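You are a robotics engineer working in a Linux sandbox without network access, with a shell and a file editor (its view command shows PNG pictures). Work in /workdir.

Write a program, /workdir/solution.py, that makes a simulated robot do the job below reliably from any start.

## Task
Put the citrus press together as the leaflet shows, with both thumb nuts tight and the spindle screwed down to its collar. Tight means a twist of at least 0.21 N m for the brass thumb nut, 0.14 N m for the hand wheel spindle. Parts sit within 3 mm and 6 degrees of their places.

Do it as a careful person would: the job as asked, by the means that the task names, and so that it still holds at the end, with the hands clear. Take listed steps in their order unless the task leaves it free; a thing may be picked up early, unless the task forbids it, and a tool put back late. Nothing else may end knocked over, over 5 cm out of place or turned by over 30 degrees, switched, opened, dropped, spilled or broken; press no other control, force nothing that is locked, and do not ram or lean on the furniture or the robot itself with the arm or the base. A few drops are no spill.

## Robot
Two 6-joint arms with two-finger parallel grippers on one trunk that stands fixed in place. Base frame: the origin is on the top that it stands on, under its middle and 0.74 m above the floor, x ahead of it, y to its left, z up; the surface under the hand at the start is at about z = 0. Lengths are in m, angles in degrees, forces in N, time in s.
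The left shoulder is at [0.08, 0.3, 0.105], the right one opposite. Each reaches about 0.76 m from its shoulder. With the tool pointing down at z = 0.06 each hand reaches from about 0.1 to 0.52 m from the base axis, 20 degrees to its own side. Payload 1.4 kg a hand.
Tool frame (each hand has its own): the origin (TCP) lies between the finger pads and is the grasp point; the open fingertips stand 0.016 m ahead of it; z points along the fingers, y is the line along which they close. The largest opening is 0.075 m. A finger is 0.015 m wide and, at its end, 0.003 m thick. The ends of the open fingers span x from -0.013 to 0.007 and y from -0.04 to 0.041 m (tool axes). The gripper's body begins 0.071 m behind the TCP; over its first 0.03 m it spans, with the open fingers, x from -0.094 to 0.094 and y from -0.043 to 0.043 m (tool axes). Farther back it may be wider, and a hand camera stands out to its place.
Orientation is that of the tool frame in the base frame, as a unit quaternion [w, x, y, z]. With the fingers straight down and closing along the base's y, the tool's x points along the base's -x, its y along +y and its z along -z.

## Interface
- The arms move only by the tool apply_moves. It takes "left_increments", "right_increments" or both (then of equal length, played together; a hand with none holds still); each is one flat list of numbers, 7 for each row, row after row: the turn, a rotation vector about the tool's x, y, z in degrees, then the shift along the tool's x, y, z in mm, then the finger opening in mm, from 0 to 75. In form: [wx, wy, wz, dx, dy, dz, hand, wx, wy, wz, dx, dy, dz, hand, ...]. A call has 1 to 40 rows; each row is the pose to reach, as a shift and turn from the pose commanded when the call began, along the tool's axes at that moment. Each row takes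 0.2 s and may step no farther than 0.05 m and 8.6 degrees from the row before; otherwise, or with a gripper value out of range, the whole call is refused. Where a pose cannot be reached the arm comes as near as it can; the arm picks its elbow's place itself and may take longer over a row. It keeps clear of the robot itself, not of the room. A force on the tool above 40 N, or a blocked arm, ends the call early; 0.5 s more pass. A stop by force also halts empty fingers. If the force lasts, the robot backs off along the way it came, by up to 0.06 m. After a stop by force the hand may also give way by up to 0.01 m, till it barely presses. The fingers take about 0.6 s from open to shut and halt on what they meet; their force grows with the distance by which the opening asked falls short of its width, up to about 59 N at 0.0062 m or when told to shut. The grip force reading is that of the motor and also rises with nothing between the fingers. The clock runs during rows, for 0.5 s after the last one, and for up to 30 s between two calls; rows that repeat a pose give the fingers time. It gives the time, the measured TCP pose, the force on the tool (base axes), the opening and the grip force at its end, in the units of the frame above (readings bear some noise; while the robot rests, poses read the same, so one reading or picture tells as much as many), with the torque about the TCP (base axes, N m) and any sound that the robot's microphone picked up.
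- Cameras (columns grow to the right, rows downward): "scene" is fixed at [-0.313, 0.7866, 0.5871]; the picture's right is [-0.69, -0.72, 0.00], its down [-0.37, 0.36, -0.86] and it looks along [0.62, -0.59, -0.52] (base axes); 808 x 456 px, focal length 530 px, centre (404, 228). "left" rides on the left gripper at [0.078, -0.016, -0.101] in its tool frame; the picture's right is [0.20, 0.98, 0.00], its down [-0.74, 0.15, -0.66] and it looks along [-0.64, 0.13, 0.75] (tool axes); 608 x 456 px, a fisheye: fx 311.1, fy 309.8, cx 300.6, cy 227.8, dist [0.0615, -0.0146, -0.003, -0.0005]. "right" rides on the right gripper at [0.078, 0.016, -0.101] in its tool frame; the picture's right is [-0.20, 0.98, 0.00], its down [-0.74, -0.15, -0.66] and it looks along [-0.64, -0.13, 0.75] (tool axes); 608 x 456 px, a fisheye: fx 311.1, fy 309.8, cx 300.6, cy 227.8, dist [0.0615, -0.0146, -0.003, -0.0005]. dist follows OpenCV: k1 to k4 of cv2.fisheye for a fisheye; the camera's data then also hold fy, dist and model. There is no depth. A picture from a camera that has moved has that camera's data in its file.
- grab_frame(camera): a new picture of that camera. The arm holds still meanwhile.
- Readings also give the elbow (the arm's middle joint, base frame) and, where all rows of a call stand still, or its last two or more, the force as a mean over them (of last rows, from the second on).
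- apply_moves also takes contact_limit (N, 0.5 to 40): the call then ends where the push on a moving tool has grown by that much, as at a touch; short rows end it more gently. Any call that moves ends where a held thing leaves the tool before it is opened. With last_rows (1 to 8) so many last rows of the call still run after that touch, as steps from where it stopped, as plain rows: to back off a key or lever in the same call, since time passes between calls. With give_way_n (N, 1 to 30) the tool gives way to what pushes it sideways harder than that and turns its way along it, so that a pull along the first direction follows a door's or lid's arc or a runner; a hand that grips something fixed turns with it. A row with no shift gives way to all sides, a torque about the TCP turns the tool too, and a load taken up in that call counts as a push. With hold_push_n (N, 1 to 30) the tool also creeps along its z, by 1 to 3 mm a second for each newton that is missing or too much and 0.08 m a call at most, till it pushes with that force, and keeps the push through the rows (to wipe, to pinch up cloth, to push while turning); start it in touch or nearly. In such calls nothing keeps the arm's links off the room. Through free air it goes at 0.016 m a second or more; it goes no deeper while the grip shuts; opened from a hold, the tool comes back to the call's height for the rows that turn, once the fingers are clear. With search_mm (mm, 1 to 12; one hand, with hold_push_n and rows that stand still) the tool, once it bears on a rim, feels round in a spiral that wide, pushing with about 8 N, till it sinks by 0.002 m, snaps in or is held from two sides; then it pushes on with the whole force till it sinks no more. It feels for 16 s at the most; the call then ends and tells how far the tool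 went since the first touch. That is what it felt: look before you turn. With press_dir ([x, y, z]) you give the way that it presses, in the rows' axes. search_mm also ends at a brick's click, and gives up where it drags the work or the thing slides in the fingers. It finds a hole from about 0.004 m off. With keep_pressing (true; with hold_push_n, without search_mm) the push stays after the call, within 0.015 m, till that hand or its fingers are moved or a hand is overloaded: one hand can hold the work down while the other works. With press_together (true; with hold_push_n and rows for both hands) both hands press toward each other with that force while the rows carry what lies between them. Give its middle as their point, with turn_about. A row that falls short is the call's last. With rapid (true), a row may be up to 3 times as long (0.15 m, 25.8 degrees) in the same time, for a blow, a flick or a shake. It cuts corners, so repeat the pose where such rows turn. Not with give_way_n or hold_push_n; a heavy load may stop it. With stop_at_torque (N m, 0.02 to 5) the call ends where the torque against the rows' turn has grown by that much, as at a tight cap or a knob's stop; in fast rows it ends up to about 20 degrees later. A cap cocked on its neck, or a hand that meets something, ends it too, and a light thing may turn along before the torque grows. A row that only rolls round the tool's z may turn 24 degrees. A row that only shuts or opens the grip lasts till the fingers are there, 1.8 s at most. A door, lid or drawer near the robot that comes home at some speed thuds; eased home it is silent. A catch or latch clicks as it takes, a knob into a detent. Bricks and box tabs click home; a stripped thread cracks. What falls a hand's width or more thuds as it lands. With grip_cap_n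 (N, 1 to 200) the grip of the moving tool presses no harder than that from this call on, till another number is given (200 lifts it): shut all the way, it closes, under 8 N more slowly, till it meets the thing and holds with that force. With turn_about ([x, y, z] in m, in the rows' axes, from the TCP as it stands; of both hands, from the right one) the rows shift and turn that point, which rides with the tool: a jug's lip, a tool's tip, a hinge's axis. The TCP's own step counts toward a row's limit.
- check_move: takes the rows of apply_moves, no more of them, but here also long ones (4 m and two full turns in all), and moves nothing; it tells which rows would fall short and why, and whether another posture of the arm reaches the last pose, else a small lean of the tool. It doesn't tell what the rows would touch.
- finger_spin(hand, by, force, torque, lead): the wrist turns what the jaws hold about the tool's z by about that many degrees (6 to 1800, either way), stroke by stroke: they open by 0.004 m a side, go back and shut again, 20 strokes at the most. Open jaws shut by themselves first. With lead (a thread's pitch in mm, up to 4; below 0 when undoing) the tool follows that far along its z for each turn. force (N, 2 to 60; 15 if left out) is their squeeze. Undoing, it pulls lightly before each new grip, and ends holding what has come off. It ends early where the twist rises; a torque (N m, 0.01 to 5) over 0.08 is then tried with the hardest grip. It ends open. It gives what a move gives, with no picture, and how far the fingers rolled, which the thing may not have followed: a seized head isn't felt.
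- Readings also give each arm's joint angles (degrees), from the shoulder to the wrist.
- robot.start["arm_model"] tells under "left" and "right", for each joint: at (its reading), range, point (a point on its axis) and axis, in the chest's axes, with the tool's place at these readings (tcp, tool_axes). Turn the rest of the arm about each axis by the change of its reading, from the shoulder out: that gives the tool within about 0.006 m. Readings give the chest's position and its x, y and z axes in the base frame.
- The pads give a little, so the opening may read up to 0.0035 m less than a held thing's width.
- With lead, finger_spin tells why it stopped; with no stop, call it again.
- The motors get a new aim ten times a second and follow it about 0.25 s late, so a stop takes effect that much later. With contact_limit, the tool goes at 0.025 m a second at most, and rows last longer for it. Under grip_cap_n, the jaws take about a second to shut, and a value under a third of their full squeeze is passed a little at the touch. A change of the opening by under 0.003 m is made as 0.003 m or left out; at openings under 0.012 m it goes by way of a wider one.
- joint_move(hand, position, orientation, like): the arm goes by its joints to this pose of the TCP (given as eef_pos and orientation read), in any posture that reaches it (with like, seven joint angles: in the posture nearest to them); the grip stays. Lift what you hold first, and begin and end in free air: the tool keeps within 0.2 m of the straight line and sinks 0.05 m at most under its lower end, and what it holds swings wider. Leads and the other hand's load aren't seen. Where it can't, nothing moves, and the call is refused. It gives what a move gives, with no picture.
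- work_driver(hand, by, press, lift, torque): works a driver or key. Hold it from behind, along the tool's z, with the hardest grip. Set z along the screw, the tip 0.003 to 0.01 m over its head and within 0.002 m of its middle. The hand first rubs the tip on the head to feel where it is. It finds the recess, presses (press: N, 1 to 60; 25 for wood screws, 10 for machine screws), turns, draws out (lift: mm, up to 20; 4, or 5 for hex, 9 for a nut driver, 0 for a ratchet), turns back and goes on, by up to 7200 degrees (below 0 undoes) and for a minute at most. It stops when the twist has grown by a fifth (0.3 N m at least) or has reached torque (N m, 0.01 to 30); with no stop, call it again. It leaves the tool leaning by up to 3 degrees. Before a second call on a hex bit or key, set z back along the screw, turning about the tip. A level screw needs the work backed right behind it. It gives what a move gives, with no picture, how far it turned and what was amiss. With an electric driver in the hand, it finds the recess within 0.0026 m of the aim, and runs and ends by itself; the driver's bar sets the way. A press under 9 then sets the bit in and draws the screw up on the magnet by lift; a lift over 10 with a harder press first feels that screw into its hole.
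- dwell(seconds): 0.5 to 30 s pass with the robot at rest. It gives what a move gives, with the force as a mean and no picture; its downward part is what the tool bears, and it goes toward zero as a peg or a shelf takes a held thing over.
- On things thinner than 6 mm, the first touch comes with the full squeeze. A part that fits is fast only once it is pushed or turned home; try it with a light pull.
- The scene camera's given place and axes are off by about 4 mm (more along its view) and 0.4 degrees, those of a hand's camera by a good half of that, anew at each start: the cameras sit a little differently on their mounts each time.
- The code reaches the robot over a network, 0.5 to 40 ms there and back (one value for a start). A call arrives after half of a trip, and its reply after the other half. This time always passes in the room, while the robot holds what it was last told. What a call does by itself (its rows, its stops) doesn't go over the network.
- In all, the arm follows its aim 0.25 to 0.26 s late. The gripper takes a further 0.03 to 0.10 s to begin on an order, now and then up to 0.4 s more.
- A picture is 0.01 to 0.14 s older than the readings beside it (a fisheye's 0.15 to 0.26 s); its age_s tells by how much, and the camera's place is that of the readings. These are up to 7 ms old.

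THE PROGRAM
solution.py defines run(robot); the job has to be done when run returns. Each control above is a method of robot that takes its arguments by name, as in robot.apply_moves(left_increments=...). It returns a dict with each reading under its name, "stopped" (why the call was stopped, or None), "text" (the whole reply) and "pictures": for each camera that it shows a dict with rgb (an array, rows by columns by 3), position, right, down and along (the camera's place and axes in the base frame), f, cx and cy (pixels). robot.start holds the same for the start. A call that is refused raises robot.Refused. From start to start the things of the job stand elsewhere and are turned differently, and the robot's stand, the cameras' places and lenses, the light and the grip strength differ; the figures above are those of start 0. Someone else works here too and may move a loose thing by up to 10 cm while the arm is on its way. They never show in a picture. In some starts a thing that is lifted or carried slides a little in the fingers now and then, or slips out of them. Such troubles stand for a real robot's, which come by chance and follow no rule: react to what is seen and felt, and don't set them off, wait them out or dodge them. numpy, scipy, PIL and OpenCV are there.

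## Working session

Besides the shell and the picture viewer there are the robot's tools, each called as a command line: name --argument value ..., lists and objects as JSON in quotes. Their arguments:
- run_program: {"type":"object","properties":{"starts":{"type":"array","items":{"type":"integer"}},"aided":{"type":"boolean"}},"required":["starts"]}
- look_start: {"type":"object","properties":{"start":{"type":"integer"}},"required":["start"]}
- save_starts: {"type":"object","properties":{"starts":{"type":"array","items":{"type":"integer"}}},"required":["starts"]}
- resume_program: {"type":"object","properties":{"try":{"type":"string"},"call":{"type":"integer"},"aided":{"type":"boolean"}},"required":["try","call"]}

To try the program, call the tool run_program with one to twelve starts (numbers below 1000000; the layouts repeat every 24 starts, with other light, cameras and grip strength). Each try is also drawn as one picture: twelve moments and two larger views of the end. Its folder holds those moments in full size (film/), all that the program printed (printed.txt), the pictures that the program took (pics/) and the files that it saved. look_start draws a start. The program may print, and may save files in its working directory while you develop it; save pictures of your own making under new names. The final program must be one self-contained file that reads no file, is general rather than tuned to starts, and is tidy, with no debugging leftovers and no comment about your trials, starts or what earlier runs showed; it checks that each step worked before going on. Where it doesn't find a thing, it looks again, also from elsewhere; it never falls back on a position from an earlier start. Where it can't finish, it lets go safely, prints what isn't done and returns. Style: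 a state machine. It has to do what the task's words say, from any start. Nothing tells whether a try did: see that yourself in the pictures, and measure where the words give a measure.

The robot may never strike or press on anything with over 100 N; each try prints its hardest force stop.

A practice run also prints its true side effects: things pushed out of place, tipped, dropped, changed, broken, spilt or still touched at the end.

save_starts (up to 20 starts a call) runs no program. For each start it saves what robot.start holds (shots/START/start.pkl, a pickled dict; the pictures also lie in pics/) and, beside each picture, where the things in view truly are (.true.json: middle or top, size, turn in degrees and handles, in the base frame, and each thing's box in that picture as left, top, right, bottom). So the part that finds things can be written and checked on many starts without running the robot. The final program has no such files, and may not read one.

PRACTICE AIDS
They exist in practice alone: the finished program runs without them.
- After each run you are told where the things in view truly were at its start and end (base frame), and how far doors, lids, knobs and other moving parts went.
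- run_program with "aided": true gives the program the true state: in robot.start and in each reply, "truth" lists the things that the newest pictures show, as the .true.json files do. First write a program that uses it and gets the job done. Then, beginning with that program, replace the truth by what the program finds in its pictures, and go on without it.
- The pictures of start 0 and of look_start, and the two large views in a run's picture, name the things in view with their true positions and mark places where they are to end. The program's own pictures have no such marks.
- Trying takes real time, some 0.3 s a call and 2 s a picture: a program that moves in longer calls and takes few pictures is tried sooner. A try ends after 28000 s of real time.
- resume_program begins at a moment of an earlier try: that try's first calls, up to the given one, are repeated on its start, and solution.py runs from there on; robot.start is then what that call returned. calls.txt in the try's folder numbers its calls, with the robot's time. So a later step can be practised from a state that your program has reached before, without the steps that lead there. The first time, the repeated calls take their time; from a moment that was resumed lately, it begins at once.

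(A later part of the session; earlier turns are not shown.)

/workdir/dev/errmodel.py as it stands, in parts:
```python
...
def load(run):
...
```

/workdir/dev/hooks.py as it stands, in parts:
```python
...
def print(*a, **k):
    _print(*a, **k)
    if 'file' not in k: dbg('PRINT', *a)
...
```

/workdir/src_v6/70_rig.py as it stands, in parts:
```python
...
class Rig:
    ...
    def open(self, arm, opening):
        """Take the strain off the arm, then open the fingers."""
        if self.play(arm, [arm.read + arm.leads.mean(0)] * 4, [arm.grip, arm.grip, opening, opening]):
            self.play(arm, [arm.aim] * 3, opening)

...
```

```bash
cd /workdir && cat dev/g1.py; cat > dev/calls.py <<'EOF'
"""calls.py RUN c0 c1: brief list of calls"""
import pickle,sys,numpy as np
np.set_printoptions(precision=2,suppress=True,linewidth=200)
run,c0,c1=sys.argv[1],int(sys.argv[2]),int(sys.argv[3])
with open(f'/workdir/runs/{run}/log.pkl','rb') as f:
    while 1:
        try: e=pickle.load(f)
        except EOFError: break
        if e[0]=='call' and c0<=e[1]<=c1:
            k,r=e[3],e[4]
            if e[2]!='apply_moves': print(e[1],e[2],k);continue
            a='left' if 'left_increments' in k else 'right';R=np.reshape(k[a+'_increments'],(-1,7))
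            print(e[1],a,len(R),'rows grips',R[[0,len(R)//4,-1],6],{x:y for x,y in k.items() if 'incr' not in x},'t',r['time_s'],'pos',np.array(r[a+'_eef_pos'])*1000,'open',r[a+'_opening'],r[a+'_gripper_force'],'F',r[a+'_force'],(r['stopped'] or '')[:70],[(x,r[x]) for x in r if 'sound' in x or 'reach' in x])
EOF
python3 dev/calls.py 017_start19 319 340 | cut -c1-260; python3 dev/calls.py 017_start22 435 439 | cut -c1-260;python3 dev/calls.py 017_start22 459 463 | cut -c1-260
```

```text
"""g1.py RUN part c0 c1: tool vs part at views; calls"""
exec(open('/workdir/dev/off.py').read())
run,name,c0,c1=sys.argv[1],sys.argv[2],int(sys.argv[3]),int(sys.argv[4])
for e in entries(run):
    if e[0]=='start': st=e[1]
    if e[0]=='call' and c0<=e[1]<=c1 and e[2]!='grab_frame':
        k=e[3];a='left' if 'left_increments' in k else 'right';r=np.reshape(k[a+'_increments'],(-1,7));R=e[4]
        print(e[1],a,len(r),'last',r[-1].round(1),'pos',(np.array(R[a+'_eef_pos'])*1000).round(1),'F',R[a+'_force'],'open',R[a+'_opening'],R[a+'_gripper_force'],{x:y for x,y in k.items() if 'incr' not in x},R['stopped'] or '',[R[x] for x in R if 'sound' in x and R[x]] or '')
    if e[0]=='view' and c0<=e[1]<=c1:
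        sc,v=snap(e,st);th=[t for t in sc.known() if t.name.startswith(name)]
        if not th: continue
        th=min(th,key=lambda t:length(t.world()[:3,3]-v.arm.tool()[:3,3]))
        sc.measure(v)
        T=[t for t in v.truth or [] if NAMES.get(t['name']) is th.kind]
        print('  view',e[1],v.arm.name,'part in tool',(inverse(v.arm.tool())@th.world())[:3,3].round(1),'tool-part',(v.arm.tool()-th.world())[:3,3].round(1),'est',carry(th.world(),[th.kind.shape.middle])[0].round(1),'true',[((np.array(t['centre'])*1000).round(0).tolist(),t['yaw'],t['tilt']) for t in T],'mount',v.arm.calibration[MOUNT].round(1))
319 left 7 rows grips [37. 37. 37.] {} t 592.7 pos [462.4 -25.5 268.5] open 0.0365 0.0 F [1.5, 0.0, 0.2]  []
320 grab_frame {'camera': 'left'}
321 left 10 rows grips [37. 49. 49.] {} t 595.8 pos [463.  -24.  256.7] open 0.0486 0.1 F [3.0, -3.4, 2.3]  []
322 left 18 rows grips [49.  0.  0.] {'grip_cap_n': 12.5} t 601.1 pos [461.5 -24.3 265.2] open 0.0 24.2 F [0.1, -0.1, -1.0] stopped in row 13 (left hand): the held thing left the tool; the comma []
323 left 4 rows grips [ 0.  0. 37.] {} t 602.7 pos [461.7 -24.7 263.2] open 0.037 0.2 F [2.1, -0.2, 1.4]  []
324 left 5 rows grips [37. 37. 37.] {} t 604.2 pos [463.5 -28.8 292.2] open 0.037 0.2 F [2.3, -0.9, 1.5]  []
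325 left 18 rows grips [37. 37. 37.] {} t 608.4 pos [222.5 403.2 347.8] open 0.037 0.0 F [0.7, -0.5, 2.5]  []
326 right 17 rows grips [37. 37. 37.] {} t 612.4 pos [445.6 -35.5 297.2] open 0.0372 0.0 F [-2.5, -1.9, -1.4]  []
327 right 7 rows grips [37. 37. 37.] {} t 614.4 pos [464.9 -25.4 276. ] open 0.0372 0.0 F [-5.4, -2.2, -4.7]  []
328 grab_frame {'camera': 'right'}
329 right 10 rows grips [37. 49. 49.] {} t 617.5 pos [465.5 -26.5 264.5] open 0.0491 0.1 F [-10.4, -4.2, -9.4]  []
330 right 16 rows grips [49.  0.  0.] {'grip_cap_n': 12.5} t 624.2 pos [460.3 -24.  269.9] open 0.0 33.4 F [-4.4, -4.1, -4.2]  []
331 right 4 rows grips [ 0.  0. 37.] {} t 625.8 pos [462.3 -22.8 275.6] open 0.037 0.0 F [1.0, 1.7, 1.9]  []
332 right 8 rows grips [37. 37. 37.] {} t 627.9 pos [447.6 -32.7 295.5] open 0.037 0.0 F [5.0, 4.9, 6.2]  []
333 right 15 rows grips [37. 37. 37.] {} t 631.5 pos [ 215.8 -410.3  345. ] open 0.037 0.1 F [2.5, 3.3, 3.5]  []
334 left 16 rows grips [37. 37. 37.] {} t 635.3 pos [456.3 -18.7 285.6] open 0.037 0.1 F [-3.8, 4.8, -4.1]  []
335 left 6 rows grips [37. 37. 37.] {} t 637.0 pos [460.5 -21.6 262.6] open 0.037 0.0 F [3.4, -2.4, 2.2]  []
336 grab_frame {'camera': 'left'}
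337 left 10 rows grips [37. 49. 49.] {} t 640.2 pos [459.1 -20.  253.2] open 0.0491 0.0 F [1.2, -1.3, 3.2]  []
338 left 16 rows grips [49.  0.  0.] {'grip_cap_n': 12.5} t 645.6 pos [460.1 -12.8 258.1] open 0.0275 13.6 F [-6.6, -0.4, -0.3]  []
339 left 16 rows grips [ 0. 49. 49.] {} t 649.6 pos [458.3 -20.8 248.7] open 0.0495 0.1 F [-2.4, 2.2, -3.0]  []
340 left 16 rows grips [49.  0.  0.] {'grip_cap_n': 12.5} t 654.7 pos [460.  -13.3 253.8] open 0.0271 9.1 F [-12.5, 1.4, -1.8]  []
435 right 10 rows grips [37. 49. 49.] {} t 993.5 pos [181.1 161.3 254.4] open 0.0488 0.2 F [-7.9, -7.0, -7.6]  []
436 right 22 rows grips [49.  0.  0.] {'grip_cap_n': 12.5} t 999.9 pos [177.2 159.1 254. ] open 0.0272 12.1 F [-0.9, 2.5, 3.7]  []
437 right 22 rows grips [ 0. 49. 49.] {} t 1005.0 pos [178.2 161.  259.4] open 0.0491 0.0 F [-4.7, -4.9, -2.8]  []
438 right 22 rows grips [49.  0.  0.] {'grip_cap_n': 12.5} t 1011.4 pos [177.6 164.6 263.9] open 0.0 4.6 F [-1.3, 3.1, 5.5]  []
439 right 4 rows grips [ 0.  0. 37.] {} t 1012.9 pos [178.1 167.2 265.4] open 0.0371 0.2 F [-1.7, 6.3, 4.5]  []
459 right 11 rows grips [37. 49. 49.] {} t 1062.4 pos [177.9 156.5 254.5] open 0.049 0.1 F [2.3, 5.4, 4.1]  []
460 right 15 rows grips [49.  0.  0.] {'grip_cap_n': 12.5} t 1067.5 pos [180.2 153.7 254.8] open 0.0267 8.1 F [0.6, -0.4, 1.1]  []
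461 right 15 rows grips [ 0. 49. 49.] {} t 1071.3 pos [178.8 157.4 259. ] open 0.0486 0.1 F [3.1, 7.5, 6.2]  []
462 right 15 rows grips [49.  0.  0.] {'grip_cap_n': 12.5} t 1077.6 pos [176.9 163.3 259.9] open 0.0 19.2 F [-0.9, 0.3, 1.9]  []
463 right 4 rows grips [ 0.  0. 37.] {} t 1079.3 pos [176.6 167.3 263. ] open 0.0371 0.0 F [-0.8, 0.2, -0.3]  []
```

```bash
cd /workdir && ls -la src dev && wc -l src/*.py && cat build.sh
```

```text
dev:
total 324
drwxr-xr-x  2 agent agent  4096 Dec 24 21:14 .
drwxr-xr-x 11 agent agent  4096 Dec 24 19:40 ..
-rw-r--r--  1 agent agent  4798 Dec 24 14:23 ba.py
-rw-r--r--  1 agent agent   862 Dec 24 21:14 calls.py
-rw-r--r--  1 agent agent   693 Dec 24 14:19 camfit.py
-rw-r--r--  1 agent agent  9380 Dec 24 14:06 cams.pkl
-rw-r--r--  1 agent agent   837 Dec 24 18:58 cuts.py
-rw-r--r--  1 agent agent  1884 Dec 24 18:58 cuts2.py
-rw-r--r--  1 agent agent  1113 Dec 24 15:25 det.py
-rw-r--r--  1 agent agent  1725 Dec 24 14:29 dims.pkl
-rw-r--r--  1 agent agent  2032 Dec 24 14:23 dims.py
-rw-r--r--  1 agent agent  2985 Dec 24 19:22 dims2.py
-rw-r--r--  1 agent agent   413 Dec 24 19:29 ed.py
-rw-r--r--  1 agent agent  2435 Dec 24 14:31 em2.py
-rw-r--r--  1 agent agent   884 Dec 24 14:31 em3.py
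-rw-r--r--  1 agent agent  1036 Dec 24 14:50 em4.py
-rw-r--r--  1 agent agent   798 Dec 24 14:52 em5.py
-rw-r--r--  1 agent agent  1695 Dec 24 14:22 errmodel.py
-rw-r--r--  1 agent agent  1617 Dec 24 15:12 fake.py
-rw-r--r--  1 agent agent  1588 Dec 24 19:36 fake2.py
-rw-r--r--  1 agent agent  1466 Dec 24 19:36 feas.py
-rw-r--r--  1 agent agent  3767 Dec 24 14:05 fit0.py
-rw-r--r--  1 agent agent  1331 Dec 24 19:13 g1.py
-rw-r--r--  1 agent agent  6723 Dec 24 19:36 hooks.py
-rw-r--r--  1 agent agent  1103 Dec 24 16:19 jl.py
-rw-r--r--  1 agent agent  1494 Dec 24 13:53 kin.py
-rw-r--r--  1 agent agent  2267 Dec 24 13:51 lay.py
-rw-r--r--  1 agent agent 57343 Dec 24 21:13 layouts.pkl
-rw-r--r--  1 agent agent  1119 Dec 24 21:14 lays.py
-rw-r--r--  1 agent agent  5187 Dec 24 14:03 lib0.py
-rw-r--r--  1 agent agent  3991 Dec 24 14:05 mask_left.png
-rw-r--r--  1 agent agent  3461 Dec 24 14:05 mask_right.png
-rw-r--r--  1 agent agent  1087 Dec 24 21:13 mklay.py
-rw-r--r--  1 agent agent  4167 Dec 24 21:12 off.py
-rw-r--r--  1 agent agent  3546 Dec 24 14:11 plan0.py
-rw-r--r--  1 agent agent  1756 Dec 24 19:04 probe.py
-rw-r--r--  1 agent agent   611 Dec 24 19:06 probe2.py
-rw-r--r--  1 agent agent  1229 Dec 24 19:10 probe3.py
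-rw-r--r--  1 agent agent  1447 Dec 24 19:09 probe4.py
-rw-r--r--  1 agent agent   611 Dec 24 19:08 probe5.py
-rw-r--r--  1 agent agent  1446 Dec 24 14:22 prof.py
-rw-r--r--  1 agent agent  1150 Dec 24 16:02 see.py
-rw-r--r--  1 agent agent  1160 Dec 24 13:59 show.py
-rw-r--r--  1 agent agent  1012 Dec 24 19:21 sp0.py
-rw-r--r--  1 agent agent  1502 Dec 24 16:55 spd.py
-rw-r--r--  1 agent agent  1137 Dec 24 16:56 spd2.py
-rw-r--r--  1 agent agent   731 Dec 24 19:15 st.py
-rw-r--r--  1 agent agent  2059 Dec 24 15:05 survey_opt.py
-rw-r--r--  1 agent agent   569 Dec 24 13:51 t1.py
-rw-r--r--  1 agent agent  2048 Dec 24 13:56 t2.py
-rw-r--r--  1 agent agent  2437 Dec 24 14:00 t3.py
-rw-r--r--  1 agent agent  1298 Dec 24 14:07 t4.py
-rw-r--r--  1 agent agent  1591 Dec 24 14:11 t5.py
-rw-r--r--  1 agent agent  1123 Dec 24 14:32 t6.py
-rw-r--r--  1 agent agent  2484 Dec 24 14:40 t7.py
-rw-r--r--  1 agent agent  2008 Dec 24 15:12 t8.py
-rw-r--r--  1 agent agent  6142 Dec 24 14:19 vis0.py
-rw-r--r--  1 agent agent  2390 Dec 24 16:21 x1.py
-rw-r--r--  1 agent agent  1616 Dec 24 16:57 x2.py
-rw-r--r--  1 agent agent  1420 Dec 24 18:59 x3.py
-rw-r--r--  1 agent agent  1032 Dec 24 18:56 xs.py

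src:
total 148
drwxr-xr-x  2 agent agent  4096 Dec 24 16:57 .
drwxr-xr-x 11 agent agent  4096 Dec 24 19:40 ..
-rw-r--r--  1 agent agent  1009 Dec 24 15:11 00_head.py
-rw-r--r--  1 agent agent  9277 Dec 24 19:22 10_geometry.py
-rw-r--r--  1 agent agent  6860 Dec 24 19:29 20_parts.py
-rw-r--r--  1 agent agent 12066 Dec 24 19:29 30_arm.py
-rw-r--r--  1 agent agent 13510 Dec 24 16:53 40_vision.py
-rw-r--r--  1 agent agent 18045 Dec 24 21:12 50_scene.py
-rw-r--r--  1 agent agent 18113 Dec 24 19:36 60_planner.py
-rw-r--r--  1 agent agent  8658 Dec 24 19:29 70_rig.py
-rw-r--r--  1 agent agent  3261 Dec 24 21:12 80_lookout.py
-rw-r--r--  1 agent agent 31758 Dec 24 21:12 90_job.py
    30 src/00_head.py
   225 src/10_geometry.py
   121 src/20_parts.py
   220 src/30_arm.py
   229 src/40_vision.py
   343 src/50_scene.py
   317 src/60_planner.py
   167 src/70_rig.py
    68 src/80_lookout.py
   600 src/90_job.py
  2320 total
#!/bin/bash
# ./build.sh            -> final solution.py
# ./build.sh dev [test] -> solution.py with logging hooks (and a test file)
cd /workdir
if [ "$1" = dev ]; then cat src/*.py dev/hooks.py $2 > solution.py; else cat src/*.py | grep -v '^ *dbg(' > solution.py; fi
python3 -m py_compile solution.py && wc -l solution.py
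```

```bash
cd /workdir && cat src/90_job.py
```

```text
# ---------------------------------------------------------------------------------------------
# The job
# ---------------------------------------------------------------------------------------------
GRIP_FORCE = 55
RUNNING_GRIP = 8  # N; with this grip the pads slip on a threaded part before it is tight
FELT_TWIST = 0.2  # N m; a smaller twist cannot be told from the joints' friction
ENTRY = 7.0  # a part is lined up this far above where it has to find its way in
SETBACKS = 8  # so many things may go wrong in one step


@dataclass(eq=False)
class Errand:
    """One arm taking one part from its place to its seat or, if a spot is given, to that spot."""
    thing: Thing
    arm: Arm = None
    hold: Hold = None
    start: Place = None
    spot: Place = None
    target: np.ndarray = None  # the tool pose that the hand is going to, or working at
    turned: np.ndarray = field(default_factory=shift)  # the part's turn about its own z there
    span: float = 0.0  # how far the hand can swing it clockwise from there
    grasped: np.ndarray = None  # the part's pose in the tool before it was lifted
    width: float = 0.0  # the opening with which it is held
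    clear: float = 0.0  # the height to which it has to be lifted straight to be free
    watched: bool = False  # the other hand's camera looks on
    attempts: int = 0


class Job:
    """Each state is a method that returns the next state, or None at the end."""

    def __init__(self, robot):
        self.scene = Scene(robot.start)
        self.planner = Planner(self.scene)
        self.rig = Rig(robot, self.scene, self.planner)
        self.lookout = Lookout(self.scene, self.planner, self.rig)
        self.steps, self.errand, self.failed, self.setbacks = list(STEPS), None, None, 0

    def run(self, state):
        while state and self.setbacks < 2 * SETBACKS:
            try:
                state = state()
            except Setback as setback:
                print(f'{state.__name__}: {setback}')
                self.failed, self.setbacks, state = state.__name__, self.setbacks + 1, self.recover
        print('Not done: ' + ', '.join(step.kind.name for step in self.steps) if self.steps else 'The press is put together.')

    # --- getting to know the table ---

    def get_up(self):
        for arm in self.scene.arms:
            self.rig.rise(arm)
        return self.find_base

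    def find_base(self):
        """Find the base, the leaflet and the wall, keeping within the room that is known to be free."""
        scene, lookout = self.scene, self.lookout
        leaflet, = scene.all(LEAFLET)
        for _ in range(6):
            known = len(lookout.views)
            lookout.near = None if leaflet.pose is None else carry(leaflet.pose, [(40, -150, 0)])[0]
            lookout.sweep(scene.arms[::-1] if known else scene.arms, 4 if leaflet.pose is None else 2)
            if scene.base.pose is not None:
                scene.calibrate(lookout.views[known:])
            elif not scene.detect_base(lookout.views):
                continue
            if scene.detect_wall(lookout.views):
                self.planner.floor, lookout.near = SLEEVE_TOPS, None
                lookout.study_base(scene.arms[::-1], 3)
                return self.find_parts
        raise Setback('the base or the leaflet is not to be seen')

    def find_parts(self):
        scene, lookout = self.scene, self.lookout
        for _ in range(4):
            lookout.sweep(scene.arms, 3)
            overhead = Overhead(scene, lookout.views)
            scene.walls = scene.wall_behind(*scene.all(LEAFLET), overhead)
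            lookout.recognise(overhead)
            if not lookout.missing():
                break
        return self.choose

    def search(self):
        """Look for the part that is needed next, from new places each time: on the table, and on its seat."""
        scene, lookout, kind = self.scene, self.lookout, self.steps[0].kind
        self.planner.floor = SLEEVE_TOPS
        arms = sorted(scene.arms, key=lambda arm: length(arm.tool()[:3, 3] - lookout.near))
        for attempt in range(6):
            lookout.sweep([arms[attempt % 2]], 3)
            lookout.recognise(Overhead(scene, lookout.views))
            missing = [thing for thing in lookout.missing() if thing.kind is kind]
            if attempt and missing and missing[0].dropped and self.inspect(missing[0], self.seat().world):
                self.errand = Errand(missing[0])
                return self.check
            if not lookout.missing() or attempt and self.candidates():
                return self.choose
        raise Setback(f'the {kind.name} is not to be found')

    def candidates(self):
        """The parts that could be used for the next step."""
        return [thing for thing in self.scene.known() if thing.kind is self.steps[0].kind and not thing.fitted]

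    def lose(self, things):
        """Forget where these things are, and look for them again."""
        print(f'Looking again for the {things[0].name}.')
        self.lookout.begin(things[0].world()[:3, 3])
        self.errand, self.setbacks = None, self.setbacks + 1
        for thing in things:
            thing.pose = thing.holder = None
        return self.search

    def observe(self, arm, thing, *spreads, frame=None):
        """Take a picture to find a thing that may have shifted, and measure the rest. Returns as `refit`."""
        scene, view = self.scene, self.rig.look(arm)
        found = scene.refit(view, thing, spreads, frame)
        base = scene.measure(view, [other for other in scene.known() if other is not thing]).get(scene.base)
        if base and base.count > 80 and base.agreement < BASE.agreement:
            scene.refit(view, scene.base, [(0, 0, 4, 12, 12, 0), (0, 0, 12, 60, 60, 0)], least=0.42)
        return found

    # --- taking a part ---

    def seat(self):
        step, base = self.steps[0], self.scene.base
        return Place(base.world() @ step.seat, step.narrows[0] + ENTRY - step.seat[Z, 3], base, step.thread is not None)

    def goal(self):
        return self.errand.spot or self.seat()

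    def place_of(self, thing):
        """Where a thing is; one that is in the press comes out the way it went in."""
        world, seat = thing.world(), self.seat()
        return Place(world, max(seat.rise - (world - seat.world)[Z, 3], 10) if thing.holder else LIFT, thing.holder)

    def choose(self):
        """Plan the next errand."""
        self.errand, self.planner.floor = None, CRUISE
        if not self.steps or self.setbacks >= SETBACKS:
            return self.finish
        planner, seat, things = self.planner, self.seat(), self.candidates()
        things = [thing for thing in things if thing.holder] or things
        if not things:
            self.lookout.begin(seat.world[:3, 3])
            return self.search
        if seat.threaded and things[0].holder:
            self.errand = Errand(things[0])
            return self.take_up
        plans = [(planner.transfer(thing, self.place_of(thing), seat), thing, None) for thing in things]
        if max((plan[0] for plan, *_ in plans if plan), default=0) < 22:
            for thing in things:
                stopover = planner.stopover(thing, self.place_of(thing), seat)
                plan = stopover and planner.transfer(thing, self.place_of(thing), stopover[1])
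                if plan:
                    plans.append(((stopover[0] - 4, *plan[1:]), thing, stopover[1]))
        plans = [plan for plan in plans if plan[0]]
        if plans:
            (_, arm, hold), thing, spot = max(plans, key=lambda plan: plan[0][0])
            self.errand = Errand(thing, arm, hold, self.place_of(thing), spot)
            return self.reach
        planner.shunned = []
        if things[0].holder:
            raise Setback(f'no hand can take the {things[0].name} out again')
        return self.lose(things[:1] + [other for other in self.scene.known() if other.kind.holds and not other.holder
                                       and 0 < length((other.pose - things[0].pose)[:2, 3]) < 150])

    def approach(self, hold, tools, ease, rise):
        """Take the hand to above the easiest of the tool poses to which there is a way. Returns its index."""
        errand, rig = self.errand, self.rig
        arm, thing = errand.arm, errand.thing
        rig.park(self.scene.other(arm))
        for index, lane in self.planner.accesses(arm, thing, hold, tools, ease, rise):
            errand.target, errand.turned = tools[index], thing.kind.turns()[index]
            way = lane + [shift(z=rise) @ tools[index]]
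            if rig.travel(arm, arm.solve(way[0]), None if arm.load else gape(hold.width)):
                rig.glide(arm, way[1:])
                return index
        raise Setback(f'the {arm.name} hand finds no way there for the {thing.name}')

    def reach(self):
        """Put the open fingers round the part, and see that it is still there."""
        errand, rig, planner = self.errand, self.rig, self.planner
        arm, thing, hold, rise = errand.arm, errand.thing, errand.hold, errand.start.rise
        (tools,), (ease,) = planner.options(arm, thing, thing.world(), rise, [hold])
        self.approach(hold, tools, ease, rise)
        spread = [0, 0, 6 * (thing.kind.period > 0 or thing.world()[Z, Z] < 0.99), 8, 8, 0]
        if self.observe(arm, thing, spread) is False:
            return self.lose([thing])
        for _ in range(3):
            tool = thing.world() @ errand.turned @ hold.tool
            if planner.clearance(arm, arm.solve(tool), gape(hold.width), ignore=[thing])[0] < -1.5:
                raise Setback(f'there is no room for the hand at the {thing.name}')
            rig.settle(arm, shift(z=rise) @ tool, [(0, 0, 0)], 2.5)
            opening = planner.widest(arm, tool, rise, thing, hold.width)
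            rig.glide(arm, [tool], 8, grip=opening if abs(opening - arm.grip) > 3 else None)
            found = self.observe(arm, thing, spread)
            target = thing.world() @ errand.turned @ hold.tool
            if found is not False and length((target - tool)[:3, 3]) < 3.5 and rig.settle(arm, target, [(0, 0, 10)], 1.2) < 3.5:
                return self.grasp
            rig.glide(arm, [shift(z=rise) @ tool], 10)
            if self.observe(arm, thing, spread) is False:
                return self.lose([thing])
        raise Setback(f'the fingers do not get round the {thing.name}')

    def grasp(self):
        errand, rig, scene = self.errand, self.rig, self.scene
        arm, thing, hold = errand.arm, errand.thing, errand.hold
        rig.shut(arm, GRIP_FORCE)
        dbg('  gripped', thing.name, round(arm.opening, 1), 'of', hold.width)
        if not max(hold.width - 5, 1) < arm.opening < hold.width + 3:
            raise Setback(f'the fingers have not closed on the {thing.name} as they should')
        tool, world = arm.tool(), thing.world()
        aside = carry(inverse(tool) @ world @ errand.turned, [hold.tool[:3, 3]])[0, Y]
        scene.put(thing, tool @ shift(y=-aside) @ inverse(tool) @ world, arm, [1.5, 2, 1.5, 1, 0.4, 1], tool @ shift(z=9))
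        arm.load, errand.grasped, errand.width = thing, thing.pose, arm.opening
        errand.start.world, errand.clear = world, world[Z, 3] + errand.start.rise
        rig.glide(arm, [shift(z=rise) @ tool for rise in (errand.start.rise / 3, errand.start.rise)], 8)
        return self.deliver

    def holding(self):
        return self.errand.arm.opening > max(self.errand.width - 6, 1)

    def see_load(self):
        """See that the part is still in the hand, and measure it there, as it may have slid."""
        arm, thing = self.errand.arm, self.errand.thing
        if not self.holding():
            raise Setback(f'the {thing.name} is not in the hand')
        found = self.observe(arm, thing, (1.5, 9, 1.5, 4, 0.4, 4), (3, 25, 3, 8, 0.4, 8), frame=arm.tool() @ shift(z=9))
        dbg('  in hand', found, twist_of(thing.pose @ inverse(self.errand.grasped)).round(1))
        if found is False and not self.errand.spot:
            raise Setback(f'the {thing.name} does not show where it should in the hand')

    # --- setting it down ---

    def present_hold(self):
        """How the part is held; on the table, one that has sagged in the fingers comes to lie as it was taken."""
        errand = self.errand
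        return Hold(inverse(errand.grasped if errand.spot else errand.thing.pose), errand.hold.width, 0)

    def tool_for(self, height):
        """The tool pose that has the part so high above its goal."""
        return shift(z=height) @ self.goal().world @ self.errand.turned @ self.present_hold().tool

    def height(self):
        """How far the part is above its seat."""
        return (self.errand.thing.world() - self.seat().world)[Z, 3]

    def key_points(self):
        """The points of the part, in its own axes, that must be in line."""
        return [(POST, 0, 0), (-POST, 0, 0)] if self.errand.thing.kind.period else [(0, 0, 0)]

    def deliver(self):
        """Take the part to above its goal."""
        self.see_load()
        errand, goal, hold = self.errand, self.goal(), self.present_hold()
        errand.clear = 0
        (tools,), (ease,) = self.planner.placings(errand.arm, errand.thing, goal, [hold])
        index = self.approach(hold, tools, ease, goal.rise)
        errand.clear = goal.world[Z, 3] + goal.rise
        if goal.threaded:
            errand.span = self.planner.swings(errand.arm, errand.thing, goal.world, goal.rise, [hold])[1][0, index]
        return self.set_down if errand.spot else self.line_up

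    def set_down(self):
        if not self.holding():
            raise Setback(f'the {self.errand.thing.name} is not in the hand')
        self.rig.glide(self.errand.arm, [self.tool_for(0)], 6, push=0)
        return self.release

    def watch(self, points):
        """Have the free hand's camera look at some points, across the line of sight of the working one's."""
        errand, planner, seat = self.errand, self.planner, self.seat()
        arm, watcher = errand.arm, self.scene.other(errand.arm)
        above, swung = self.tool_for(seat.rise), seat.world @ turn(Z, -np.linspace(0, errand.span, 4)) @ inverse(seat.world)
        tools = [self.tool_for(0), self.tool_for(seat.rise / 2), shift(z=25) @ above, *(swung[1:] @ above)[:3 * seat.threaded]]
        arm.ahead = [q for q in arm.solve(np.array(tools)) if arm.leeway(q) > 0]
        sight, q = np.mean(points, 0) - (arm.tool() @ arm.mount)[:3, 3], None
        for distances in ((130, 230), (230, 400)):
            if q is None:
                q = planner.viewpoint(watcher, points, distances, [sight], (5, 55), [errand.thing, self.scene.base])
        arm.ahead = []
        return q is not None and self.rig.travel(watcher, q, OPEN)

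    def line_up(self):
        """Bring the part right over its way in, as seen by both hands' cameras."""
        errand, rig, scene = self.errand, self.rig, self.scene
        arm, thing, rise, play = errand.arm, errand.thing, self.seat().rise, self.steps[0].play
< truncated lines 288-317 >
...dius / 2)
            if not radius or self.height() > height + 2:
                rig.glide(arm, [self.tool_for(height)], 3 if self.height() - height < 30 else 8, push=min(radius, 1))
            dbg('  sink', height, 'radius', radius, '->', round(self.height(), 2), (thing.world() - self.goal().world)[:2, 3])
            if not self.holding():
                raise Setback(f'the {thing.name} is not in the hand')
            if self.height() < height + (max(slack, 2) if radius else 2):
                return
        raise Setback(f'the {thing.name} does not go down')

    def lower(self):
        """Lower the part through each of its narrows, and then onto its seat or its thread."""
        errand, step = self.errand, self.steps[0]
        entered = np.array(step.narrows) - step.seat[Z, 3] - 5
        for height in entered[entered > 4]:
            self.sink(height)
        if step.thread:
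            return self.start_thread
        if step.play > 2.5:  # it is not centred by its seat
            if self.height() > 12:
                self.rig.glide(errand.arm, [self.tool_for(5)], 6, push=0)
            self.see_load()
            self.rig.settle(errand.arm, self.tool_for(min(self.height(), 6)), carry(errand.thing.pose, [(0, 0, 0)]), 1)
        self.sink(0, min(entered[-1], 10))
        return self.release

    def release(self):
        errand, rig, scene = self.errand, self.rig, self.scene
        arm, thing, goal = errand.arm, errand.thing, self.goal()
        world = shift(z=self.height() * goal.threaded) @ goal.world @ errand.turned
        rig.open(arm, gape(errand.hold.width))
        arm.load = None
        if goal.holder:
            scene.put(thing, world, goal.holder, [0.7, 0.7, 0.2 * bool(thing.kind.period), 0.7, 0.7, 0.7])
            scene.loosen(scene.base, [0, 0, 0.05, 0.15, 0.15, 0])
        else:
            scene.put(thing, world, None, [0.02, 0.02, 2, 2, 2, 0.5])
        self.withdraw(arm, thing)
        return self.choose if errand.spot else self.check

    def withdraw(self, arm, thing):
        """Take the open hand straight up off a part, and on to where it has room."""
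        tool, planner = arm.tool(), self.planner
        top = carry(thing.world(), [thing.kind.shape.middle])[0, Z] + thing.kind.shape.middle[Z]
        lifted = shift(z=np.arange(6, max(top + 28 - tool[Z, 3], 19), 6)) @ tool
        for _ in range(2):
            gaps = planner.clearance(arm, arm.solve(lifted), arm.opening, ignore=[thing])
            for pose in lifted[np.minimum.accumulate(gaps) > np.clip(gaps[0] - 2, -10, 0)][::-1]:
                lane = planner.lane(arm, pose, arm.opening, alone=False)
                if lane is not None:
                    self.rig.glide(arm, [pose] + lane, 12)
                    return
            self.rig.park(self.scene.other(arm))
        self.rig.glide(arm, [tool @ shift(z=-40)], 10)

    # --- threads ---

    def swing(self, start, end, lift=0.0, pace=8.0, **manner):
        """Swing the hand round the thread, between two angles clockwise of where its strokes begin.

        Returns whether the twist ended the swing.
        """
        errand, pitch = self.errand, self.steps[0].thread.pitch
        arm, shares = errand.arm, easing(int(abs(end - start) / pace + 0.99) or 1)
        heights = self.height() - pitch * shares * max(end - start, 0) / 360
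        heights = np.maximum(heights, 0) + lift * np.minimum(1, 5 * np.minimum(shares, 1 - shares))
        poses = shift(z=heights) @ self.seat().world @ errand.turned @ turn(Z, -start - shares * (end - start))
        cut = self.rig.lead(arm, poses @ (self.present_hold() if arm.load else errand.hold).tool, **manner) or ''
        if cut and 'the torque grew' not in cut and 'left the tool' not in cut:
            raise Setback(f'the {arm.name} arm was stopped ({cut})')
        return 'the torque grew' in cut

    def swung(self):
        """How far clockwise of the strokes' beginning the hand is."""
        errand = self.errand
        return -twist_of(errand.arm.tool() @ inverse(self.seat().world @ errand.turned @ errand.hold.tool))[Z]

    def swing_back(self):
        for _ in range(3):
            self.swing(self.swung(), 0, lift=3, grip=gape(self.errand.hold.width + SWING_ROOM))
            if self.swung() < 6:
                break

    def start_thread(self):
        """Push the part onto its thread and give it a first turn."""
        errand = self.errand
        for _ in range(4):
            height = self.height()
            self.rig.glide(errand.arm, [self.tool_for(height - 1)], 3, push=3)
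            dbg('  push', round(self.height(), 2))
            if self.height() > height - 1.5:
                break
        self.swing(0, errand.span, pace=5, push=3)
        dbg('  started', errand.span, round(self.height(), 2))
        return self.release

    def take_up(self):
        """Put the hand that can swing farthest round a part that sits on its thread."""
        errand, seat = self.errand, self.seat()
        plan = self.planner.best_swing(errand.thing, seat)
        if not plan:
            self.planner.shunned = []
            raise Setback(f'no hand can turn the {errand.thing.name}')
        errand.arm, errand.hold, tools, spans = plan
        index = self.approach(errand.hold, tools, spans - spans.max() + 20, min(self.height() + 20, seat.rise))
        errand.span = spans[index]
        dbg('  swing', errand.arm.name, 'tilt %.0f' % angle_between(errand.hold.tool[:3, 2], -np.eye(3)[2]), errand.span)
        self.see_thread()
        tool = shift(z=self.height()) @ self.seat().world @ errand.turned @ errand.hold.tool
        self.rig.glide(errand.arm, [tool], 6, grip=gape(errand.hold.width + SWING_ROOM))
        return self.screw

    def see_thread(self):
        """Measure how far down its thread the part is."""
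        thing = self.errand.thing
        self.scene.put(thing, shift(z=self.height()) @ self.seat().world, self.scene.base, [0.3, 0.3, 0, 0.3, 0.3, 0.2])
        if self.observe(self.errand.arm, thing, (1, 1, 0, 0, 0, 6)) is False:
            raise Setback(f'the {thing.name} does not show on its thread')

    def screw(self):
        """Run the part down stroke by stroke, and see that it sinks."""
        errand, pitch = self.errand, self.steps[0].thread.pitch
        arm, thing, advance = errand.arm, errand.thing, pitch * errand.span / 360
        pushes, stalls = 0 if errand.attempts else 2, 0
        while stalls < 4:
            height = self.height()
            needed = max(int((height + 0.3) / advance) + 1, 3 if errand.attempts or stalls else 1)
            for stroke in range(min(needed, 5)):
                push = 1.5 * (1 + stalls) * (stroke < pushes)
                self.swing(0, errand.span, push=push, grip=0, grip_cap_n=RUNNING_GRIP + 3 * push)
                dbg('  stroke %.1f' % self.height(), 'open %.1f' % arm.opening, 'swung %.0f' % self.swung(), 'Tz %.2f' % self.twist())
                if arm.opening < errand.hold.width - 6:
                    raise Setback(f'the fingers have lost the {thing.name}')
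                thing.pose = shift(z=-np.clip(pitch * self.swung() / 360, 0, max(self.height(), 0))) @ thing.pose
                self.swing_back()
            self.see_thread()
            dbg('  height %.2f' % self.height(), 'of %.2f' % (height - min(needed, 5) * advance), tr(thing.name))
            stalled = height - self.height() < 0.4 * min(needed, 5) * advance
            if self.height() < 2.5 and (needed <= 5 or stalled):
                return self.tighten
            pushes, stalls = (5, stalls + 1) if stalled else (0, 0)
        raise Setback(f'the {thing.name} does not go down its thread')

    def twist(self):
        """The torque (N m) about the thread that the hand reads."""
        arm = self.errand.arm
        return (arm.torque + np.cross((arm.tool() - self.seat().world)[:3, 3] / 1000, arm.force))[Z]

    def tighten(self):
        """Turn the part slowly with a firm grip, till its twist is felt in two strokes running."""
        errand, thread = self.errand, self.steps[0].thread
        span, manner, firm = min(errand.span, 45), dict(pace=2, push=0, relax=False), []
        self.swing(0, span, **manner)
        friction = self.twist()
        self.swing_back()
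        while len(firm) < 2 or firm[-1] != firm[-2] and len(firm) < 6:
            self.rig.shut(errand.arm, thread.grip)
            if errand.arm.opening < errand.hold.width - 6:
                raise Setback(f'the fingers have lost the {errand.thing.name}')
            stopped = self.swing(0, span, stop_at_torque=4 * thread.twist, **manner)
            firm.append(stopped or self.twist() - friction > max(thread.twist, FELT_TWIST))
            dbg('  tighten', stopped, 'swung %.0f' % self.swung(), 'Tz %.2f - %.2f' % (self.twist(), friction), 'grip', self.rig.robot.last[errand.arm.name + '_gripper_force'])
            self.swing_back()
            dbg('   ', tr(errand.thing.name) if self.rig.look(errand.arm) else '')
        errand.attempts += 1
        # A part that has stayed down through several rounds of strokes is as tight as the firm grip makes it.
        if not all(firm[-2:]) and errand.attempts < 4:
            return self.screw
        errand.thing.tight = True
        self.withdraw(errand.arm, errand.thing)
        return self.check

    # --- checking and putting right ---

    def inspect(self, thing, world):
        """Look from two sides for a part at about that pose in the press. Returns whether it is there."""
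        scene, before, sights = self.scene, (thing.pose, thing.holder), []
        scene.put(thing, world, scene.base, np.full(6, 0.2))
        points = carry(world, load_balls(thing, shift())[::3, :3])
        for arm in sorted(scene.arms, key=lambda arm: length((arm.tool() - world)[:3, 3])) * 2:
            q = self.planner.viewpoint(arm, points, (140, 280), sights, (8, 45), [thing])
            if q is not None and self.rig.travel(arm, q, OPEN):
                if self.observe(arm, thing, self.seat_spread(0.2 if sights else 1)):
                    sights.append(world[:3, 3] - (arm.tool() @ arm.mount)[:3, 3])
            if len(sights) == 2:
                break
        if not sights:
            thing.pose, thing.holder = before
        return bool(sights)

    def seat_spread(self, share=1.0):
        """How far off its seat a part may have come to rest."""
        step = self.steps[0]
        return share * np.array([2, 4, 1, 2, 2, 8] if step.kind.period else [2, 2, 0, 4, 4, 12 if step.thread else 6])

    def sits(self):
        """Whether the part is on its seat or, if it is yet to be tightened, on its thread."""
        thing, step = self.errand.thing, self.steps[0]
        points = carry(inverse(step.seat) @ thing.pose, self.key_points())
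        rise, aside = points[:, Z].max(), length(points.mean(0)[:2])
        dbg('  sits rise %.1f aside %.1f' % (rise, aside), 'tilt %.1f' % angle_between(thing.pose[:3, Z], np.eye(3)[Z]), tr(thing.name, 0.03))
        highest = 2.5 if not step.thread else 3 if thing.tight else step.narrows[0] - step.seat[Z, 3]
        return -6 < rise < highest and aside < (2.7 if step.kind is CUP else 5.5)

    def check(self):
        """See that the part sits as it should; if it does not, the step is done again."""
        errand, scene, step = self.errand, self.scene, self.steps[0]
        thing, world = errand.thing, errand.thing.world()
        arms = scene.arms if errand.watched else [errand.arm] if errand.arm else []
        found = False
        for arm in sorted(arms, key=lambda arm: arm is errand.arm):
            found = self.observe(arm, thing, self.seat_spread(0.2 if found else 1)) or found
        if arms and not (found and self.sits()) and not self.inspect(thing, world):
            thing.dropped, thing.tight = True, False
            return self.lose([thing])
        if not self.sits():
            thing.tight = False
            raise Setback(f'the {thing.name} does not sit as it should')
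        if thing.tight or not step.thread:
            thing.fitted, self.planner.shunned, self.setbacks = True, [], 0
            self.steps.pop(0)
        return self.choose

    def recover(self):
        """After a setback: get the hand free, and see what has become of the part."""
        errand, rig = self.errand, self.rig
        if not self.scene.wall_found:
            return self.find_base if self.setbacks < SETBACKS else None
        if not errand or not errand.arm:
            return self.choose
        arm, thing = errand.arm, errand.thing
        errand.watched = False
        rig.park(self.scene.other(arm))
        if arm.load and self.holding():
            return self.retreat
        if self.failed != 'check':
            self.shun()
        dropped, arm.load, self.errand = arm.load, None, None
        if dropped:
            self.scene.put(thing, thing.world(), None, np.zeros(6))
        rig.open(arm, max(arm.opening, gape(errand.hold.width)))
        if self.failed != 'check' and length((arm.tool() - thing.world())[:3, 3]) < thing.kind.shape.size + 60:
            self.withdraw(arm, thing)
        thing.dropped |= bool(dropped)
        return self.lose([thing]) if dropped else self.choose

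    def shun(self):
        if self.errand.target is not None:
            self.planner.shunned.append((self.errand.arm, self.errand.target))

    def retreat(self):
        """With the part still in the hand: let it go where it is safe, or else lift it clear for a new attempt."""
        errand = self.errand
        arm, lift = errand.arm, errand.clear - errand.thing.world()[Z, 3]
        errand.attempts += 1
        if errand.attempts > 1 or self.failed == 'grasp':
            self.shun()
        if self.failed == 'grasp':
            errand.spot, errand.turned = errand.start, shift()
            return self.set_down
        if self.failed in ('start_thread', 'release') or self.failed == 'retreat' and lift > ENTRY + 3:
            return self.release
        if lift > 0 and self.failed != 'retreat':
            self.rig.glide(arm, [shift(z=lift) @ arm.tool()], 8)
        return self.deliver if errand.attempts < 3 and self.setbacks < SETBACKS and not errand.spot else self.set_aside

    def set_aside(self):
        """Pick a spot on the table for a part that the hand cannot fit as it holds it."""
        errand = self.errand
        hold = Hold(inverse(errand.grasped), errand.hold.width, 0)
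        for spot in [*self.planner.spots(errand.thing), errand.start]:
            (tools,), (ease,) = self.planner.placings(errand.arm, errand.thing, spot, [hold])
            if spot is errand.start or any(self.planner.accesses(errand.arm, errand.thing, hold, tools, ease - 20, spot.rise)):
                errand.spot = spot
                return self.deliver

    def finish(self):
        for arm in self.scene.arms:
            self.rig.park(arm)


def run(robot):
    job = Job(robot)
    job.run(job.get_up)
```

```bash
cd /workdir && sed -n 283,322p src/90_job.py
```

```text
    def line_up(self):
        """Bring the part right over its way in, as seen by both hands' cameras."""
        errand, rig, scene = self.errand, self.rig, self.scene
        arm, thing, rise, play = errand.arm, errand.thing, self.seat().rise, self.steps[0].play
        if play < 2.5 and not errand.watched:
            errand.watched = self.watch(np.vstack([carry(thing.world(), self.key_points()) + [0, 0, z] for z in (-12, 0, 12)]))
        tolerance = max(0.7, 0.35 * play)
        for rounds in range(3):
            self.see_load()
            if errand.watched:
                self.observe(scene.other(arm), thing, (0.5, 3, 0.5, 2, 0.3, 2), frame=arm.tool() @ shift(z=9))
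            points = carry(thing.pose, self.key_points())
            miss = length((carry(arm.tool(), points) - carry(self.tool_for(rise), points)) * [1, 1, 0.3]).max()
            dbg('  miss', round(miss, 2), 'sd', np.sqrt(np.diag(scene.doubt(thing, (0, 0, 0), scene.base))).round(2))
            rig.settle(arm, self.tool_for(rise), points, tolerance)
            if miss < tolerance + 0.8 + 0.5 * rounds:
                break
        return self.lower

    def sink(self, height, slack=2.0):
        """Lower the part to a height above its seat, jiggling it under a light push if it catches.

        Once it has been jiggled, it may stay above that height by the slack.
        """
        errand, rig = self.errand, self.rig
        arm, thing = errand.arm, errand.thing
        for radius in (0, 1.2, 2.2, 3.2):
            if radius:
                share = np.linspace(0, 1, 21)[1:]
                around, size = 5 * np.pi * share, radius * np.minimum(1, 3 * np.minimum(share, 1 - share))
                centre = shift(*thing.world()[:3, 3])
                swing = turn(Z, 0.6 * size * np.sin(around * 0.6) * bool(thing.kind.period))
                sway = shift(size * np.cos(around), size * np.sin(around)) @ centre @ swing @ inverse(centre)
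                rig.glide(arm, sway @ self.tool_for(self.height()), 3, push=2 + radius / 2)
            if not radius or self.height() > height + 2:
                rig.glide(arm, [self.tool_for(height)], 3 if self.height() - height < 30 else 8, push=min(radius, 1))
            dbg('  sink', height, 'radius', radius, '->', round(self.height(), 2), (thing.world() - self.goal().world)[:2, 3])
            if not self.holding():
                raise Setback(f'the {thing.name} is not in the hand')
```

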